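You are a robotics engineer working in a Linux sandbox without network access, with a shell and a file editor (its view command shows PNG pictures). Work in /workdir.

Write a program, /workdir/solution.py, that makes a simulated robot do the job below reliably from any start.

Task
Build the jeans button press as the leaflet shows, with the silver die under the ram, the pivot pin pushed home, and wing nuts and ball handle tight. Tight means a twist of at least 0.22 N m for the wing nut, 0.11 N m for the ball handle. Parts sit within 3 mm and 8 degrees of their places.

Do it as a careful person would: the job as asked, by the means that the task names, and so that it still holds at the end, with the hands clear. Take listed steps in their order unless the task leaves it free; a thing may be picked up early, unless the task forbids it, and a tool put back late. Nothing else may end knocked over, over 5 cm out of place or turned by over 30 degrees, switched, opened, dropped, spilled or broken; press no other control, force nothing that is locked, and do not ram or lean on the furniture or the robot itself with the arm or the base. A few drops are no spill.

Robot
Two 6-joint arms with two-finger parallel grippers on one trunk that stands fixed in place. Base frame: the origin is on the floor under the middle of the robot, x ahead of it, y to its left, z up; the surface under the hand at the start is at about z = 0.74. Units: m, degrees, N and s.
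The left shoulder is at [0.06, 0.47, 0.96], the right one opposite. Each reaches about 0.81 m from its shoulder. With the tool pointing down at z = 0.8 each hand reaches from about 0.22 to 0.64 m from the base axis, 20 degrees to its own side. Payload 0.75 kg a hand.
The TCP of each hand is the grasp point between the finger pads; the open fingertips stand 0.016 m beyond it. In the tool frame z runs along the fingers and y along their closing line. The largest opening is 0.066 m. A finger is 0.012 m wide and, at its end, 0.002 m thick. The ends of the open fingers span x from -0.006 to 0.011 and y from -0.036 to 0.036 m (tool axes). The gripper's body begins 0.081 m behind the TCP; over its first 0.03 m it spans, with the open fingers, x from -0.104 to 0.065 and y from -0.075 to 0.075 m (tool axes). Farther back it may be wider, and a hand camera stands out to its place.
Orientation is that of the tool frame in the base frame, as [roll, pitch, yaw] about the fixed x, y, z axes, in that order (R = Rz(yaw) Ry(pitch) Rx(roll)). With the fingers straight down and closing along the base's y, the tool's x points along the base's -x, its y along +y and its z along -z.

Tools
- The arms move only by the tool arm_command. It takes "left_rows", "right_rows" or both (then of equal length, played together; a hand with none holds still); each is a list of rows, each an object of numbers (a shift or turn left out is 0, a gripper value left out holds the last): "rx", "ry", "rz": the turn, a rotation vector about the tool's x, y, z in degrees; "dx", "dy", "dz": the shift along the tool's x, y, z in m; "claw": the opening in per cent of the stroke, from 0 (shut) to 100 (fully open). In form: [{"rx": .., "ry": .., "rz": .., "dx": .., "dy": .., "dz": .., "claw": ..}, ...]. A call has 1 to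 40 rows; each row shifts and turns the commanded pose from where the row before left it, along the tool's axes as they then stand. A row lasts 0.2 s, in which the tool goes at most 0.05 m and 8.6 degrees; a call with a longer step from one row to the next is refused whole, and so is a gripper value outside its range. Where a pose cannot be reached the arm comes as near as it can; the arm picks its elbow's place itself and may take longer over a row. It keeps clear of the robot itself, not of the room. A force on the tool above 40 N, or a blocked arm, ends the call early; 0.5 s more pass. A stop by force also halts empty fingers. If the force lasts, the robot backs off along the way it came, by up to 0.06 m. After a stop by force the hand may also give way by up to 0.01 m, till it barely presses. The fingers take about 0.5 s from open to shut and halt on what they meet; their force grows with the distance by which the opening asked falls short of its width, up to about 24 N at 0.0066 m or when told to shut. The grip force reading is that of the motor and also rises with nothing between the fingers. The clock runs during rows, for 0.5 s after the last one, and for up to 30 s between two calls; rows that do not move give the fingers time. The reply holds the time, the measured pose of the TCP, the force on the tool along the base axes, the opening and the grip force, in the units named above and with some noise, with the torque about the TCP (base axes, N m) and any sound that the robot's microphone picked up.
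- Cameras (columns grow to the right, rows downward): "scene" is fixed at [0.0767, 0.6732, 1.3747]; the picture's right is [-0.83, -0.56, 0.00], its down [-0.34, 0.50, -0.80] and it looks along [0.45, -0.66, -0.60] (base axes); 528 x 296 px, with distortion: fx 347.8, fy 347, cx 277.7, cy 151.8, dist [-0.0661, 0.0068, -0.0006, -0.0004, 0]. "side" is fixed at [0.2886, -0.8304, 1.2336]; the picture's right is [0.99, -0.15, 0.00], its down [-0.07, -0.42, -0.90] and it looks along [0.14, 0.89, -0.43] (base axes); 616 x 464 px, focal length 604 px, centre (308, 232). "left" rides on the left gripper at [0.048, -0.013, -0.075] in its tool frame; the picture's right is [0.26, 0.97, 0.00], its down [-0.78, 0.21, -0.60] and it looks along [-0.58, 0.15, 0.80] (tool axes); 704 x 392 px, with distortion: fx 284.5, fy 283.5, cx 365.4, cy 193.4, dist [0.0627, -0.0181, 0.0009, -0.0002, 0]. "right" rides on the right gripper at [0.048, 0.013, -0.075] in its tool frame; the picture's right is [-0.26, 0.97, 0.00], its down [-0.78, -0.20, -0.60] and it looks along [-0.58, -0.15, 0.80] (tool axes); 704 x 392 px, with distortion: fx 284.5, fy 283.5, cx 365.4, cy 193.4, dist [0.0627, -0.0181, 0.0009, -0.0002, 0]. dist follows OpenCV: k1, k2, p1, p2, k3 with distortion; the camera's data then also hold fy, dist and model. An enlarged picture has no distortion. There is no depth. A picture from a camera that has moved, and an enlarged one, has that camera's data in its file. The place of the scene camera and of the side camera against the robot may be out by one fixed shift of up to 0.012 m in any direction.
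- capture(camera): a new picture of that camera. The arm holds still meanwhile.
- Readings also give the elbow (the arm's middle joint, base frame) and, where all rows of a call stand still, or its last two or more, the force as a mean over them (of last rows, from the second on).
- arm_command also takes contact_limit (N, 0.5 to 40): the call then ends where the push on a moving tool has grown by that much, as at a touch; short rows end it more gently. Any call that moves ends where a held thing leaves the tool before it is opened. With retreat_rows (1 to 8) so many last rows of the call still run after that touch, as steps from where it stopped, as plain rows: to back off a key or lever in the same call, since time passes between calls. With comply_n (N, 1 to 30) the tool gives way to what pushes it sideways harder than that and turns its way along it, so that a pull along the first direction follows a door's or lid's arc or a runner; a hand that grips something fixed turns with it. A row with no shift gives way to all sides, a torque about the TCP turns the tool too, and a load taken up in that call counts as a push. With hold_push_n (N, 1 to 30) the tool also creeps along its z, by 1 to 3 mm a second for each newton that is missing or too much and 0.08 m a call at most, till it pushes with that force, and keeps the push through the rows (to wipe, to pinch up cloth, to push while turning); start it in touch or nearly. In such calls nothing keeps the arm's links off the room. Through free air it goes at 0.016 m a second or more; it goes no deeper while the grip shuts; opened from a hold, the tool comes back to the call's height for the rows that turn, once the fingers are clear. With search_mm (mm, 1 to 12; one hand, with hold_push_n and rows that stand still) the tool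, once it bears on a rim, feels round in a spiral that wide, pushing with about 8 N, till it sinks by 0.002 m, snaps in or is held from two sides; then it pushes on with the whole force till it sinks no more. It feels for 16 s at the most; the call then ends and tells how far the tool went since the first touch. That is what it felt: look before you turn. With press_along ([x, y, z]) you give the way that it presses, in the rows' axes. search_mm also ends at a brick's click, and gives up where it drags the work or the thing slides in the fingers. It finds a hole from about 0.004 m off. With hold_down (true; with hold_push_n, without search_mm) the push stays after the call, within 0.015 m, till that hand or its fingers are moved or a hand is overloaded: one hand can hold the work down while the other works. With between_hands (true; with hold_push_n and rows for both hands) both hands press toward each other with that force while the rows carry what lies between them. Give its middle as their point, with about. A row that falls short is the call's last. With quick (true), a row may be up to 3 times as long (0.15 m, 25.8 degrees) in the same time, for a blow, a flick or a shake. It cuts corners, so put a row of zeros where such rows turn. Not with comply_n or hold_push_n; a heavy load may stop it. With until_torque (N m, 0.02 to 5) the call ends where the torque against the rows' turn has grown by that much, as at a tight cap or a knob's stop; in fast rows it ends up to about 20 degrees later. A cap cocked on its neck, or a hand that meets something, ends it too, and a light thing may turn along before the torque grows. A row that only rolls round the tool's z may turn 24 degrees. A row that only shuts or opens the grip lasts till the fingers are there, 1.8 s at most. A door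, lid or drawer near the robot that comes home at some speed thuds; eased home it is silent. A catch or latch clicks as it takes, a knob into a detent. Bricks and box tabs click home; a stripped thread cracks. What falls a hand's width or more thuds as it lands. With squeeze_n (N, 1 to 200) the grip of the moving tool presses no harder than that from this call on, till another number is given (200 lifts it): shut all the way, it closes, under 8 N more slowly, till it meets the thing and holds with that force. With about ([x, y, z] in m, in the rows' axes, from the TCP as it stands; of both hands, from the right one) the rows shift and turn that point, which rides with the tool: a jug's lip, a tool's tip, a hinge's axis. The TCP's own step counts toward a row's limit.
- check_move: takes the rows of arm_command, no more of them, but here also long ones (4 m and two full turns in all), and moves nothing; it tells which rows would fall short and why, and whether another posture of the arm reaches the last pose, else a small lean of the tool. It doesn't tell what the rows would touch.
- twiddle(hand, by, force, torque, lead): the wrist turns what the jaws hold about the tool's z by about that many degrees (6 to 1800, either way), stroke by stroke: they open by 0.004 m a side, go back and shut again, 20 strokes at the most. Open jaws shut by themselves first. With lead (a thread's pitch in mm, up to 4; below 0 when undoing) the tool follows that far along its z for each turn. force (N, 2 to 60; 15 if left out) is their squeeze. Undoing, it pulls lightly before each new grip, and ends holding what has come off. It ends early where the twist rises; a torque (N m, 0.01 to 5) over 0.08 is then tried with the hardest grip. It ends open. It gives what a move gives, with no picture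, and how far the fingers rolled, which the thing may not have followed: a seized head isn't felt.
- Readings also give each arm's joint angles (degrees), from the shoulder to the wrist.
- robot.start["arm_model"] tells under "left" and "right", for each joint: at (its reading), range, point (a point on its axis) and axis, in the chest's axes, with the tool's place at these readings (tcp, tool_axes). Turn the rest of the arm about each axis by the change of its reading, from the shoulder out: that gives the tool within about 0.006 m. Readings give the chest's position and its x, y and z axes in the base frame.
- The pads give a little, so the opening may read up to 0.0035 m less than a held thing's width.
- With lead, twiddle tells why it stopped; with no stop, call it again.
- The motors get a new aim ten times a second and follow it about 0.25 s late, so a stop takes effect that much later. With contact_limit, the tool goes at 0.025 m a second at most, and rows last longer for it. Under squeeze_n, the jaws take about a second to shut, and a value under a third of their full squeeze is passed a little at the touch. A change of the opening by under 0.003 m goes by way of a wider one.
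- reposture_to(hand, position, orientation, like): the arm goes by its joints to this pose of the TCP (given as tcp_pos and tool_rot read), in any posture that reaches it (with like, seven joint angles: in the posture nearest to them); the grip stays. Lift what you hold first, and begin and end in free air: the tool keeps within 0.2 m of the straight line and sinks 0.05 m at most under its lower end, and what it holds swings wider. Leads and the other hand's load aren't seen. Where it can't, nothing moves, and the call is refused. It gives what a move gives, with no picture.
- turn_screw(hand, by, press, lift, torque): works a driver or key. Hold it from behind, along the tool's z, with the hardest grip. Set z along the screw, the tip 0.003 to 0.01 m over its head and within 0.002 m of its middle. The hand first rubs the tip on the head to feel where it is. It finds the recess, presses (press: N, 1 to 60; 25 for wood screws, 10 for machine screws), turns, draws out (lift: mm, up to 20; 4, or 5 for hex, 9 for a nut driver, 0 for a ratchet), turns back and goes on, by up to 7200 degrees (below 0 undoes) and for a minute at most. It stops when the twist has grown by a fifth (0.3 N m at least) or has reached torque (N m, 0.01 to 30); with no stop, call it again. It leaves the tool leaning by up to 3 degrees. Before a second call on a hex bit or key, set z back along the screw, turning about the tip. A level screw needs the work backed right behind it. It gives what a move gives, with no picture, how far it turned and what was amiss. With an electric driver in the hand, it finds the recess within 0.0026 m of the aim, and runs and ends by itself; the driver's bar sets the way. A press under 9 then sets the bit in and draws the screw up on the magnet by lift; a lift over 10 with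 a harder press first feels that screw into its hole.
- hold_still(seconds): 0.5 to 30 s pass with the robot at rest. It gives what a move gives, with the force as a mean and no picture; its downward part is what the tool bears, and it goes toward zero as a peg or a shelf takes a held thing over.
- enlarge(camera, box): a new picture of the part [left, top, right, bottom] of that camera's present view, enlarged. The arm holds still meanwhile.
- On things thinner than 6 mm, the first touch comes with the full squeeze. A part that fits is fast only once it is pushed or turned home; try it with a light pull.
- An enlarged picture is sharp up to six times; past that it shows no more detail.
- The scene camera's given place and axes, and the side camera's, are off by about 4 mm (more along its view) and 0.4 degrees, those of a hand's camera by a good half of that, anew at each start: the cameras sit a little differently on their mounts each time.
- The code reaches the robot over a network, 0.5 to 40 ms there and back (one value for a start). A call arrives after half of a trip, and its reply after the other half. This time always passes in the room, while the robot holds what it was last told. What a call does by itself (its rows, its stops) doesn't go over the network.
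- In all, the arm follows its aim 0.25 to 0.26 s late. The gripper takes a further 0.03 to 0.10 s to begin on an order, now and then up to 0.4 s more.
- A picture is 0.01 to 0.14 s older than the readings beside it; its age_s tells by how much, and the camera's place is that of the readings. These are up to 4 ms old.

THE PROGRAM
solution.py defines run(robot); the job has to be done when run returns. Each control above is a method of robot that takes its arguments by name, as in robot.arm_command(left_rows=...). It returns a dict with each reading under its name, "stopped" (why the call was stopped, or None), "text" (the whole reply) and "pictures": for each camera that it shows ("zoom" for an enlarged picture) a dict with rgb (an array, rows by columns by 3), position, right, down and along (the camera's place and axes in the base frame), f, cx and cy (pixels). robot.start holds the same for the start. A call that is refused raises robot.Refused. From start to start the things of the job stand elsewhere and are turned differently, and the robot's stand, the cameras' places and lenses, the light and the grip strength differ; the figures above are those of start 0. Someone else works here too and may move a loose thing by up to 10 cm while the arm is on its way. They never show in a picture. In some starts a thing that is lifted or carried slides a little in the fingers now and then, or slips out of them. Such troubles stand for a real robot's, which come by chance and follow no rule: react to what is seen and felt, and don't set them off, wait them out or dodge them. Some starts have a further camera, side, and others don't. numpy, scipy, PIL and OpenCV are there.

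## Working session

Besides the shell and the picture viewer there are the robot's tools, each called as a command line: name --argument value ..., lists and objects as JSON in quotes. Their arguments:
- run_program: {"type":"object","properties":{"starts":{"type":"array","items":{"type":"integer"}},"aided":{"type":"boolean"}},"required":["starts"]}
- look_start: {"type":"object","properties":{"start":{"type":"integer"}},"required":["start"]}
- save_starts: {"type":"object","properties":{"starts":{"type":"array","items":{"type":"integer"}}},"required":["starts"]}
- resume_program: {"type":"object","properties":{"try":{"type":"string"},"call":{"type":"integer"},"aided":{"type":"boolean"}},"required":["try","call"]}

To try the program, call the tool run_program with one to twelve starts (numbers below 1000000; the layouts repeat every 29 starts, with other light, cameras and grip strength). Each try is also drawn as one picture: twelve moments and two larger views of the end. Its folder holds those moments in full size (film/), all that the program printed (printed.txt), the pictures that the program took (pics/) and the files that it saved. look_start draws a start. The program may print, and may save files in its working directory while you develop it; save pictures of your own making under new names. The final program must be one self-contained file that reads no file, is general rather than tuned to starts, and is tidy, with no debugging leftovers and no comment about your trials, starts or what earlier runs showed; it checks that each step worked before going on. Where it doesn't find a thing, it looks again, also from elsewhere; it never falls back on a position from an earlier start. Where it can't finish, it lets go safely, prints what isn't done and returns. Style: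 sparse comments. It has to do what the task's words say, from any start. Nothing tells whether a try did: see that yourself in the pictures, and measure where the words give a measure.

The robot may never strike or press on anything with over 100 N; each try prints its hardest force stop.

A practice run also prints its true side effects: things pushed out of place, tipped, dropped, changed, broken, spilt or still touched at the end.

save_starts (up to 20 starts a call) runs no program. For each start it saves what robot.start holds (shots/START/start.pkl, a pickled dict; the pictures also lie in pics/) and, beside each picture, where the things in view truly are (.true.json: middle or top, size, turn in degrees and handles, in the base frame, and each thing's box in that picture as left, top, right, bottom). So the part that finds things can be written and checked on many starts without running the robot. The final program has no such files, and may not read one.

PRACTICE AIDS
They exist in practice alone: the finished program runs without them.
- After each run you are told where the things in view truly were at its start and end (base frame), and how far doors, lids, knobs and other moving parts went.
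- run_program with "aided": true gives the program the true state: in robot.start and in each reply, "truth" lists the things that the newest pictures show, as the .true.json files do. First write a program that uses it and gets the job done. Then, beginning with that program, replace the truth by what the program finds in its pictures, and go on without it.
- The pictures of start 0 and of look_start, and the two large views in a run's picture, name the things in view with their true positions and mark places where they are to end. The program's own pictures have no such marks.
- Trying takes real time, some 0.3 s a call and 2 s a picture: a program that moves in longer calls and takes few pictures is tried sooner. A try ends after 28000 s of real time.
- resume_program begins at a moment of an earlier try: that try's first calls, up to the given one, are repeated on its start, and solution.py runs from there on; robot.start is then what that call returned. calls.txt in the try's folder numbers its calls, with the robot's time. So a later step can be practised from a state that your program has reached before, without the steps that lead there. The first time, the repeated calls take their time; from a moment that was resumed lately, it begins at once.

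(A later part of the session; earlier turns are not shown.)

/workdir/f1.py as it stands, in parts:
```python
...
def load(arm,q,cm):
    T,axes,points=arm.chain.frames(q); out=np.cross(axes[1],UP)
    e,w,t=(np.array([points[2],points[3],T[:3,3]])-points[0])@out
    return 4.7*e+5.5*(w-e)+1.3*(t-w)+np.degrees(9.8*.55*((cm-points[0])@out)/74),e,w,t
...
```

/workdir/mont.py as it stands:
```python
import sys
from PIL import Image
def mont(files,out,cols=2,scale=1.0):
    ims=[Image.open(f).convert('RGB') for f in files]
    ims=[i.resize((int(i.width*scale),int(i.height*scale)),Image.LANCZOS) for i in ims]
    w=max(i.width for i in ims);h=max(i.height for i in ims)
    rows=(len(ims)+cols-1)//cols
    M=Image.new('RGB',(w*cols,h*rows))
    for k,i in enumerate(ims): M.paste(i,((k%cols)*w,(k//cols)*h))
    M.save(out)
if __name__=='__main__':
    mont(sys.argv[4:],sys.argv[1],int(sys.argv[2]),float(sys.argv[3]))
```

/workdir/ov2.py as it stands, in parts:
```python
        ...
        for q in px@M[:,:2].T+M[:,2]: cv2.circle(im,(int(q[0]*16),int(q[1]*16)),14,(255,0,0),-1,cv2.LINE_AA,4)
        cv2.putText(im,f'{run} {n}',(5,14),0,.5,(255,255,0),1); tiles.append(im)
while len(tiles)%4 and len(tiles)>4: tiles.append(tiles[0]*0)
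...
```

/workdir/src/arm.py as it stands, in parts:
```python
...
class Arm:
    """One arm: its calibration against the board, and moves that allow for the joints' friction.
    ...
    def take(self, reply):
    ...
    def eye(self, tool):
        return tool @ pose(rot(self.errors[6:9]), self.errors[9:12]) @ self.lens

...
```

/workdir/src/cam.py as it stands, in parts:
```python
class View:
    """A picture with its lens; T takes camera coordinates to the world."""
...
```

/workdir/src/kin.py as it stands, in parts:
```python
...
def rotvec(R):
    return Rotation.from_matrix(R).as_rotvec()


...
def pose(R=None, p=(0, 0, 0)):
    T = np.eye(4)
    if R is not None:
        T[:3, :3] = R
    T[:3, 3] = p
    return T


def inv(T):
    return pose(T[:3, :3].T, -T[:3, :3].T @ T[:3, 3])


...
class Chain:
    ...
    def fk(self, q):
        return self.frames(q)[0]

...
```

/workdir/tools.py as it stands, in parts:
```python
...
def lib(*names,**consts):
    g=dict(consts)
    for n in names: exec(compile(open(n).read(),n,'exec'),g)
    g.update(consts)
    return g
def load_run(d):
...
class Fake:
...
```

View /workdir/tmp/ov.png

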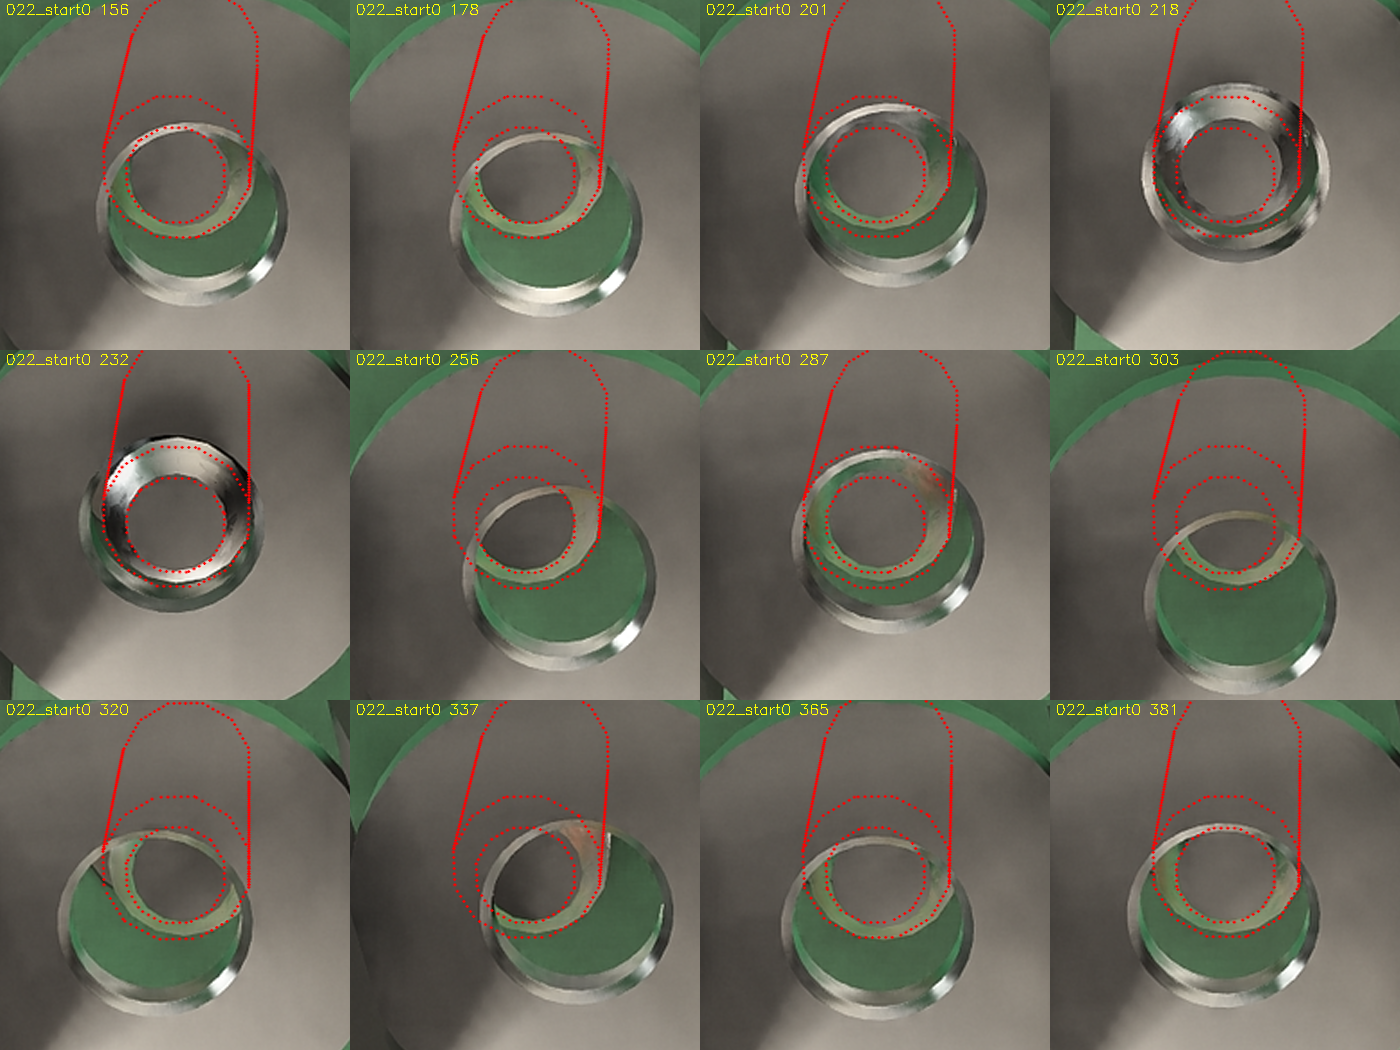

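```bash
cd /workdir && sed -i "s|        cv2.putText(im,f'{run} {n}'|        if 'W' in s:\n            for q in edge_points(v,SHAPES[s.get('wk','washer')],s['W'],[],600)[1]@M[:,:2].T+M[:,2]: cv2.circle(im,(int(q[0]*16),int(q[1]*16)),14,(0,90,255),-1,cv2.LINE_AA,4)\n            print(n,np.round(unit(P-v.T[:3,3]),2),np.round(s['W'][:3,2],3))\n&|" ov2.py && python ov2.py base 90 13 39 24 022_start0:156,178,303,232 && cp tmp/ov.png tmp/a.png && python ov2.py washer 0 0 1 24 022_start0:141,159,181,290 && python mont.py tmp/ov.png 1 1 tmp/a.png tmp/ov.png
```

```text
156 [-0.25 -0.17 -0.95] [-0.007 -0.002  1.   ]
178 [-0.24 -0.17 -0.96] [-0.004 -0.007  1.   ]
303 [-0.22 -0.16 -0.96] [-0.004 -0.004  1.   ]
232 [-0.24 -0.2  -0.95] [-0.004  0.003  1.   ]
```

View /workdir/tmp/ov.png

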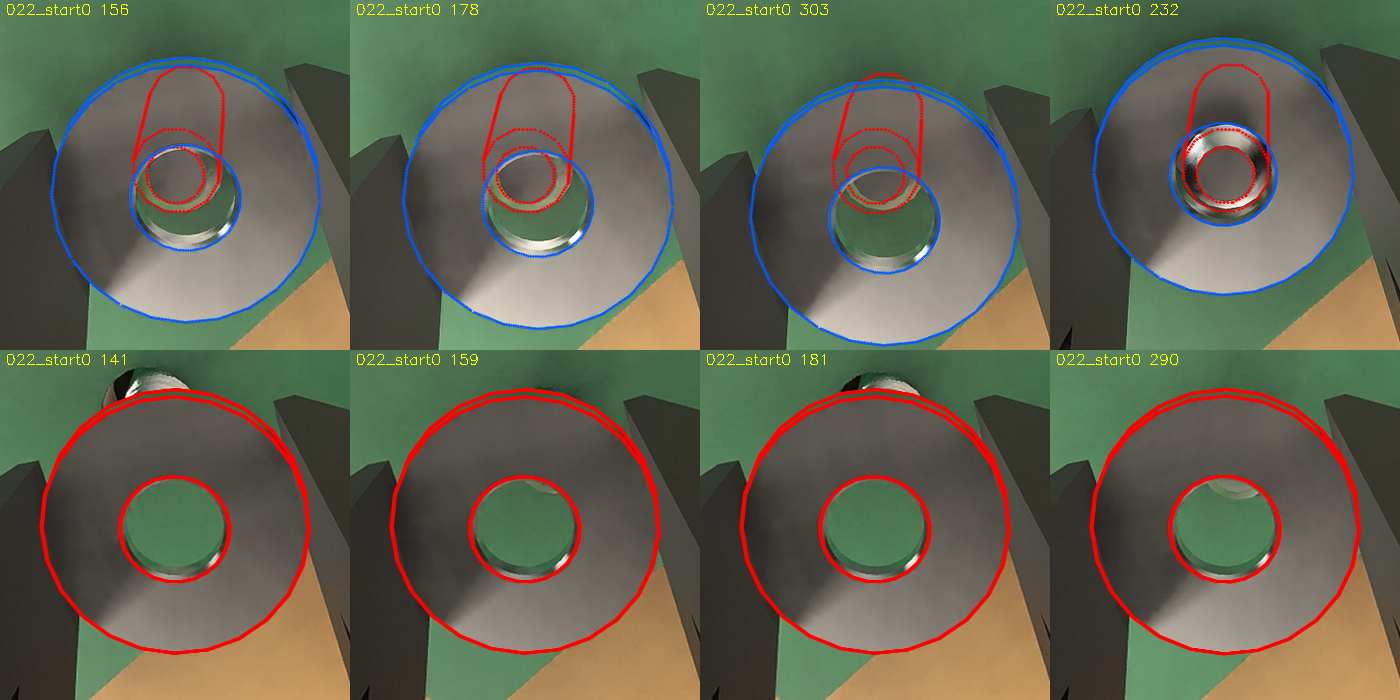

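```bash
cd /workdir && cat > d1.py <<'EOF'
from tools import *
g=lib('src/kin.py','src/cam.py','src/shapes.py','src/fit.py','src/arm.py'); globals().update(g)
S=pickle.load(open('runs/021_start0/state_1.pkl','rb'))
for d in sys.argv[1:]:
  log,out=load_run('runs/'+d)
  for side,A in zip(('left','right'),S['arms']):
    arm=Arm(Fake(S['start']),side); l0=arm.lens; arm.__dict__.update(A); print('lens',np.round(arm.lens[:3,3]*1e3,2),np.round(l0[:3,3]*1e3,2))
    for o in [o for o in out if o['cam']==side][::3][:14]:
        arm.take(o['state']); p=o['pic']; v=View(dict(p,rgb=np.zeros((2,2,3))))
        a=inv(arm.told)@v.told; b=inv(arm.chain.fk(arm.q))@arm.told; c=inv(arm.chain.fk(arm.q))@v.told@inv(arm.lens)
        print(o['n'],'cam in tcp',np.round(a[:3,3]*1e3,2),'fk-told',np.round(b[:3,3]*1e3,2),np.round(np.degrees(rotvec(b[:3,:3])),2),'tool diff',np.round(c[:3,3]*1e3,2),np.round(np.degrees(rotvec(c[:3,:3])),2))
EOF
python d1.py 021_start0 | cut -c1-170; python - <<'EOF'
import pickle
log=pickle.load(open('/workdir/runs/022_start0/log.pkl','rb'))
print([k for k in log[28][3]], log[28][3]['pictures'])
EOF
```

```text
lens [ 48.28 -12.87 -74.31] [ 48.6  -12.78 -74.42]
6 cam in tcp [ 47.98 -12.81 -74.34] fk-told [0.03 0.01 0.01] [ 0.03 -0.03 -0.04] tool diff [-0.26  0.08 -0.02] [ 0.01 -0.02 -0.02]
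10 cam in tcp [ 48.21 -12.98 -74.27] fk-told [0.05 0.01 0.  ] [ 0.03 -0.07  0.  ] tool diff [-0.04 -0.09  0.03] [ 0.02 -0.09  0.01]
15 cam in tcp [ 48.34 -12.94 -74.2 ] fk-told [ 0.01  0.01 -0.  ] [ 0.02 -0.03  0.  ] tool diff [ 0.09 -0.03  0.11] [-0.02 -0.01  0.03]
19 cam in tcp [ 47.65 -12.86 -74.51] fk-told [ 0.01 -0.05  0.  ] [-0.04 -0.04  0.  ] tool diff [-0.36  0.06 -0.05] [-0.1   0.15 -0.02]
94 cam in tcp [ 47.82 -12.76 -74.6 ] fk-told [ 0.03 -0.03  0.  ] [-0.01 -0.08 -0.05] tool diff [-0.27  0.19 -0.2 ] [-0.12  0.04 -0.01]
111 cam in tcp [ 47.93 -12.56 -74.3 ] fk-told [-0.01  0.03 -0.02] [ 0.04 -0.05 -0.02] tool diff [-0.17  0.26  0.12] [0.07 0.1  0.04]
lens [ 48.41  12.27 -74.37] [ 48.16  12.19 -74.26]
26 cam in tcp [ 48.31  12.25 -74.22] fk-told [ 0.01 -0.01 -0.  ] [ 0.03 -0.05  0.05] tool diff [-0.07  0.01  0.16] [ 0.02 -0.02  0.02]
30 cam in tcp [ 48.38  12.27 -74.19] fk-told [ 0.03 -0.    0.01] [-0.03 -0.06  0.04] tool diff [ 0.07 -0.03  0.24] [0.   0.   0.03]
35 cam in tcp [ 48.54  12.25 -74.37] fk-told [ 0.03 -0.02  0.01] [ 0.   -0.05  0.05] tool diff [0.2  0.02 0.04] [-0.   -0.01 -0.02]
39 cam in tcp [ 47.38  13.43 -74.44] fk-told [0.03 0.03 0.  ] [ 0.03 -0.03  0.03] tool diff [-0.82  1.11  0.03] [0.09 0.11 0.04]
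47 cam in tcp [ 48.16  12.03 -74.21] fk-told [0.01 0.   0.  ] [ 0.01 -0.04  0.04] tool diff [-0.24 -0.14  0.17] [-0.03 -0.04 -0.  ]
60 cam in tcp [ 46.99  13.07 -74.98] fk-told [-0.01  0.   -0.01] [ 0.01 -0.01  0.02] tool diff [-1.15  0.95 -0.42] [-0.08  0.21 -0.01]
142 cam in tcp [ 47.07  12.15 -74.52] fk-told [-0.06 -0.01 -0.03] [-0.01  0.07 -0.02] tool diff [-1.28  0.06 -0.07] [-0.14  0.17 -0.05]
158 cam in tcp [ 46.63  12.69 -74.5 ] fk-told [-0.03 -0.01 -0.02] [-0.04 -0.01 -0.  ] tool diff [-1.62  0.51 -0.01] [-0.12  0.14 -0.01]
182 cam in tcp [ 46.86  12.33 -74.38] fk-told [-0.02 -0.01 -0.01] [-0.02  0.01  0.04] tool diff [-1.46  0.17  0.07] [-0.1   0.1   0.04]
207 cam in tcp [ 46.8   12.31 -74.6 ] fk-told [-0.02 -0.01 -0.03] [-0.06 -0.04  0.02] tool diff [-1.4   0.11 -0.1 ] [-0.11  0.15 -0.  ]
233 cam in tcp [ 46.99  12.41 -74.64] fk-told [-0.03 -0.02 -0.03] [-0.06 -0.01  0.03] tool diff [-1.27  0.23 -0.17] [-0.12  0.13 -0.01]
249 cam in tcp [ 46.98  11.81 -74.35] fk-told [-0.02  0.01 -0.02] [ 0.05 -0.01  0.01] tool diff [-1.34 -0.2   0.12] [-0.09  0.1  -0.07]
268 cam in tcp [ 47.05  12.3  -74.41] fk-told [-0.04 -0.02 -0.04] [-0.03  0.02  0.03] tool diff [-1.26  0.21  0.04] [-0.16  0.14 -0.01]
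298 cam in tcp [ 46.99  12.26 -74.38] fk-told [-0.03 -0.01 -0.04] [ 0.01 -0.01  0.03] tool diff [-1.27  0.21  0.11] [-0.14  0.14 -0.02]
['stopped', 'text', '4.98 times; it has an f, cx and cy of its own', 'truth', 'pictures'] {'zoom': {'position': array([ 0.5185, -0.101 ,  0.8819]), 'right': array([ 0.6711, -0.7366, -0.0837]), 'down': array([-0.6465, -0.6368,  0.4202]), 'along': array([-0.3628, -0.228 , -0.9036]), 'f': 1417.5, 'cx': 358.9, 'cy': 396.3, 'age_s': 0.034}}
```

```bash
cd /workdir && cat > d2.py <<'EOF'
from tools import *
g=lib('src/kin.py','src/cam.py','src/shapes.py','src/fit.py','src/arm.py'); globals().update(g)
for d in sys.argv[1:]:
  log,out=load_run('runs/'+d); st=log[0][3]
  for side in ('left','right'):
    T=[];C=[];N=[]
    for o in [o for o in out if o['cam']==side]:
        r=o['state']; T.append(pose(Rotation.from_euler('xyz',r[side+'_tool_rot'],degrees=True).as_matrix(),r[side+'_tcp_pos'])); C.append(View(dict(o['pic'],rgb=np.zeros((2,2,3)))).told); N.append(o['n'])
    A=np.vstack([np.hstack([t[:3,:3],np.eye(3)]) for t in T]); b=np.concatenate([c[:3,3]-t[:3,3] for t,c in zip(T,C)])
    x=np.linalg.lstsq(A,b,rcond=None)[0]; r=(b-A@x).reshape(-1,3)*1e3
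    x0=np.linalg.lstsq(A[:,:3],b,rcond=None)[0]; r0=(b-A[:,:3]@x0).reshape(-1,3)*1e3
    L=T[0][:3,:3].T@C[0][:3,:3]; b2=np.concatenate([rotvec(c[:3,:3]@(t[:3,:3]@L).T) for t,c in zip(T,C)]); y=np.linalg.lstsq(A,b2,rcond=None)[0]; r2=np.degrees(b2-A@y).reshape(-1,3)
    y0=np.linalg.lstsq(A[:,:3],b2,rcond=None)[0]; r20=np.degrees(b2-A[:,:3]@y0).reshape(-1,3)
    print(d,side,len(T),np.round(x*1e3,2),'rms',np.round(r.std(0),2),'without',np.round(r0.std(0),2),'| rot',np.round(np.degrees(y[3:]),2),np.round(r2.std(0),3),np.round(r20.std(0),3))
EOF
python d2.py 021_start0 021_start13 021_start2 021_start7 016_start13 016_start2 009_start5 009_start6 009_start19
```

```text
021_start0 left 17 [ 4.819e+01 -1.268e+01 -7.547e+01 -6.000e-02 -1.800e-01 -1.170e+00] rms [0.15 0.1  0.11] without [0.21 0.14 0.12] | rot [-0.01 -0.09 -0.05] [0.022 0.025 0.027] [0.031 0.031 0.026]
021_start0 right 42 [ 47.65  12.57 -74.82  -0.62  -0.43  -0.48] rms [0.13 0.17 0.15] without [0.34 0.22 0.17] | rot [-0.02 -0.08 -0.02] [0.032 0.026 0.019] [0.038 0.04  0.018]
021_start13 left 12 [ 4.763e+01 -1.262e+01 -7.521e+01 -2.100e-01  1.000e-02 -4.100e-01] rms [0.16 0.15 0.17] without [0.2  0.18 0.16] | rot [-0.09  0.03  0.09] [0.019 0.031 0.037] [0.028 0.042 0.032]
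021_start13 right 43 [ 47.5   12.67 -74.69  -0.65   0.3   -0.3 ] rms [0.15 0.14 0.16] without [0.34 0.21 0.18] | rot [-0.1   0.04  0.18] [0.025 0.029 0.043] [0.038 0.034 0.046]
021_start2 left 12 [ 4.771e+01 -1.267e+01 -7.516e+01 -2.000e-02 -1.000e-02 -4.100e-01] rms [0.1  0.12 0.17] without [0.1  0.15 0.16] | rot [ 0.04 -0.03  0.11] [0.02  0.02  0.041] [0.039 0.024 0.042]
021_start2 right 37 [ 47.63  12.61 -75.12   0.    -0.65  -0.72] rms [0.17 0.15 0.15] without [0.29 0.33 0.19] | rot [ 0.07 -0.02 -0.02] [0.022 0.028 0.039] [0.032 0.037 0.039]
021_start7 left 12 [ 48.03 -12.79 -76.27   0.15  -0.    -1.64] rms [0.09 0.15 0.07] without [0.14 0.14 0.08] | rot [ 1.78 -0.04 -8.26] [0.021 0.028 0.028] [0.037 0.033 0.033]
021_start7 right 29 [ 4.769e+01  1.267e+01 -7.501e+01 -6.400e-01 -6.000e-02 -7.400e-01] rms [0.11 0.14 0.19] without [0.32 0.29 0.23] | rot [-0.01 -0.01 -0.03] [0.028 0.048 0.047] [0.027 0.047 0.051]
016_start13 left 12 [ 4.753e+01 -1.265e+01 -7.494e+01 -2.100e-01  4.000e-02 -1.000e-01] rms [0.13 0.1  0.25] without [0.16 0.08 0.25] | rot [-0.06  0.04  0.03] [0.029 0.02  0.045] [0.024 0.03  0.049]
016_start13 right 13 [ 47.72  12.59 -75.72  -0.6    0.3   -1.2 ] rms [0.13 0.13 0.07] without [0.3  0.31 0.08] | rot [-0.06  0.06  0.05] [0.029 0.026 0.039] [0.042 0.028 0.043]
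016_start2 left 16 [ 47.56 -12.62 -74.64  -0.16  -0.28   0.19] rms [0.14 0.17 0.24] without [0.16 0.17 0.24] | rot [ 0.08 -0.04 -0.07] [0.029 0.03  0.033] [0.028 0.04  0.033]
016_start2 right 17 [ 4.760e+01  1.266e+01 -7.465e+01 -5.000e-02 -7.300e-01 -2.400e-01] rms [0.15 0.11 0.14] without [0.22 0.12 0.16] | rot [ 0.09 -0.   -0.1 ] [0.028 0.017 0.026] [0.032 0.032 0.022]
009_start5 left 16 [ 4.763e+01 -1.266e+01 -7.463e+01 -5.000e-02  2.500e-01  1.000e-01] rms [0.11 0.12 0.17] without [0.15 0.14 0.17] | rot [-0.03 -0.01  0.01] [0.02  0.024 0.03 ] [0.019 0.029 0.03 ]
009_start5 right 16 [ 48.    12.68 -75.92   0.32   0.62  -1.64] rms [0.12 0.08 0.17] without [0.21 0.26 0.2 ] | rot [-0.02 -0.02  0.1 ] [0.022 0.017 0.028] [0.026 0.014 0.029]
009_start6 left 16 [ 47.72 -12.54 -75.42   0.11  -0.16  -0.69] rms [0.08 0.15 0.21] without [0.08 0.17 0.21] | rot [-0.01  0.04  0.21] [0.03  0.03  0.035] [0.032 0.041 0.036]
009_start6 right 16 [ 47.52  12.62 -74.66   0.23  -0.63  -0.18] rms [0.14 0.13 0.15] without [0.22 0.3  0.18] | rot [0.04 0.03 0.1 ] [0.023 0.026 0.038] [0.04  0.029 0.037]
009_start19 left 16 [ 4.761e+01 -1.254e+01 -7.467e+01 -1.000e-01  1.400e-01 -3.000e-02] rms [0.14 0.12 0.2 ] without [0.14 0.14 0.21] | rot [ 0.08 -0.04 -0.09] [0.018 0.03  0.011] [0.028 0.039 0.015]
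009_start19 right 16 [ 4.780e+01  1.264e+01 -7.559e+01  7.000e-02  8.700e-01 -1.300e+00] rms [0.13 0.1  0.17] without [0.33 0.32 0.2 ] | rot [ 0.04 -0.04  0.01] [0.032 0.039 0.038] [0.037 0.043 0.037]
```

```bash
cd /workdir && cat k3.py; python k3.py 021_start2 right 55 73 | cut -c1-200;  python k3.py 021_start13 right 54 70 | cut -c1-200
```

```text
from tools import *
g=lib('src/kin.py','src/cam.py','src/shapes.py','src/fit.py','src/arm.py'); globals().update(g)
np.set_printoptions(precision=2,suppress=True,linewidth=200)
def replay(d,side):
    log,out=load_run(d)
    start=dict(log[0][3]); start['pictures']={k:rgb(dict(p,file=f'{d}/pics/000_{k}.png')) for k,p in start['pictures'].items()}
    a=Arm(Fake(start),side); aim=a.told; res=[]
    for n,name,kw,r in log[1:]:
        if name=='reposture_to' and kw['hand']==side: aim=pose(Rotation.from_euler('xyz',kw['orientation'],degrees=True).as_matrix(),kw['position'])
        for row in kw.get(side+'_rows',[]):
            aim=aim@pose(rot(np.radians([row.get(k,0) for k in('rx','ry','rz')])),[row.get(k,0) for k in('dx','dy','dz')])
        if side+'_tcp_pos' in r:
            q0=a.q; a.take(r); qa=a.chain.solve(aim,a.q)[0]
            res.append((n,name,len(kw.get(side+'_rows',[])),a.q,a.q-q0,qa-a.q,r,a.told))
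    return a,res
if __name__=='__main__':
    a,res=replay('runs/'+sys.argv[1],sys.argv[2])
    for n,name,k,q,dq,lag,r,T in res:
        if int(sys.argv[3])<=n<=int(sys.argv[4]) and k: print(n,k,'dq',np.degrees(dq),'lag',np.degrees(lag),'F',r[sys.argv[2]+'_force'],r[sys.argv[2]+'_tool_rot'])
55 11 dq [-0.01 -0.09 -6.27  4.78  3.88 -7.  ] lag [-0.08 -2.8  -1.22 -0.73 -0.03  0.27] F [-1.9, -0.9, -9.2] [-179.6, -42.1, -14.7]
56 40 dq [  3.99   9.21 -22.92  46.77  74.05 105.92] lag [ 0.08 -0.74 -1.09  0.32  0.67  0.22] F [-6.0, -4.8, -7.3] [-177.5, -38.3, -148.1]
57 35 dq [  3.76   8.65 -13.03  34.42 -57.58 113.7 ] lag [ 0.07 -1.33 -0.46  0.99 -0.46 -0.15] F [1.0, 0.9, -5.4] [177.8, -39.2, 90.9]
61 3 dq [ 0.01 -0.06 -0.75 -0.12  0.26  0.39] lag [-0.1  -3.39 -1.92  0.56  0.27  0.19] F [-2.1, -0.9, -8.8] [177.4, -39.5, 91.0]
62 7 dq [-0.16 -0.34  3.65  1.6  -3.27 -2.41] lag [-0.16 -3.1  -0.44  0.48 -0.06  0.06] F [6.1, 5.5, -1.7] [177.1, -40.0, 90.8]
66 3 dq [ 0.02 -0.12 -3.73 -1.33  2.48  2.52] lag [-0.12 -3.34 -1.5   0.78  0.08 -0.1 ] F [-3.0, -1.5, -9.0] [176.5, -40.5, 90.8]
67 8 dq [ 0.05  0.05  3.15  0.68 -1.49 -1.81] lag [ 0.11 -3.48 -0.38  0.71 -0.21  0.01] F [3.4, 3.0, -6.8] [177.4, -39.6, 90.7]
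71 3 dq [-0.03 -0.09 -2.14 -0.52  1.18  1.07] lag [-0.07 -3.36 -1.84  0.45  0.4   0.45] F [-1.2, -0.8, -9.2] [176.7, -40.1, 91.1]
72 7 dq [-0.23  0.01  3.12  1.62 -2.44 -2.37] lag [-0.13 -3.44 -0.06  0.88 -0.22 -0.26] F [6.4, 5.1, -1.9] [177.0, -40.3, 90.8]
54 11 dq [-0.   -0.04 -5.89  1.44  5.33 -1.75] lag [-0.06 -2.71 -1.4  -0.11 -0.17  0.07] F [-2.3, -1.4, -8.9] [-178.5, -30.0, -4.5]
55 32 dq [ 34.6    2.01  -7.61 -17.77  15.6   40.31] lag [ 0.15 -1.04 -0.26 -0.47 -0.46  0.26] F [1.2, 0.4, -4.0] [-179.0, -30.4, -2.7]
59 3 dq [ 0.01  0.02 -1.2  -0.23  0.5  -0.24] lag [-0.08 -2.87 -1.12 -0.21 -0.16 -0.11] F [-2.0, -1.7, -8.7] [-178.8, -31.1, -2.7]
60 10 dq [ 0.2  -0.54  4.58 -1.97 -4.37  2.76] lag [ 0.01 -2.25  0.29  0.19 -0.12 -0.04] F [3.9, 4.3, 3.3] [-178.2, -31.7, -2.6]
64 3 dq [ 0.    0.01 -4.3   1.1   3.17 -2.17] lag [-0.06 -2.86 -0.69 -0.4  -0.5   0.12] F [-1.7, -1.6, -9.1] [-177.8, -32.5, -2.7]
65 10 dq [-0.32 -0.04  4.   -0.12 -2.01  1.67] lag [-0.13 -2.74  0.19 -0.53 -0.47 -0.08] F [3.8, 4.2, -3.2] [-178.6, -30.7, -3.1]
69 3 dq [-0.03 -0.05 -3.1   0.6   2.41 -1.49] lag [-0.03 -2.79 -1.34 -0.17 -0.19 -0.16] F [-0.9, -1.9, -8.5] [-178.4, -31.4, -3.2]
70 8 dq [ 0.52 -0.19  3.84 -2.1  -2.94  3.27] lag [ 0.16 -2.59 -0.08 -0.21 -0.25 -0.19] F [4.0, 1.3, -4.1] [-178.5, -31.6, -3.3]
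```

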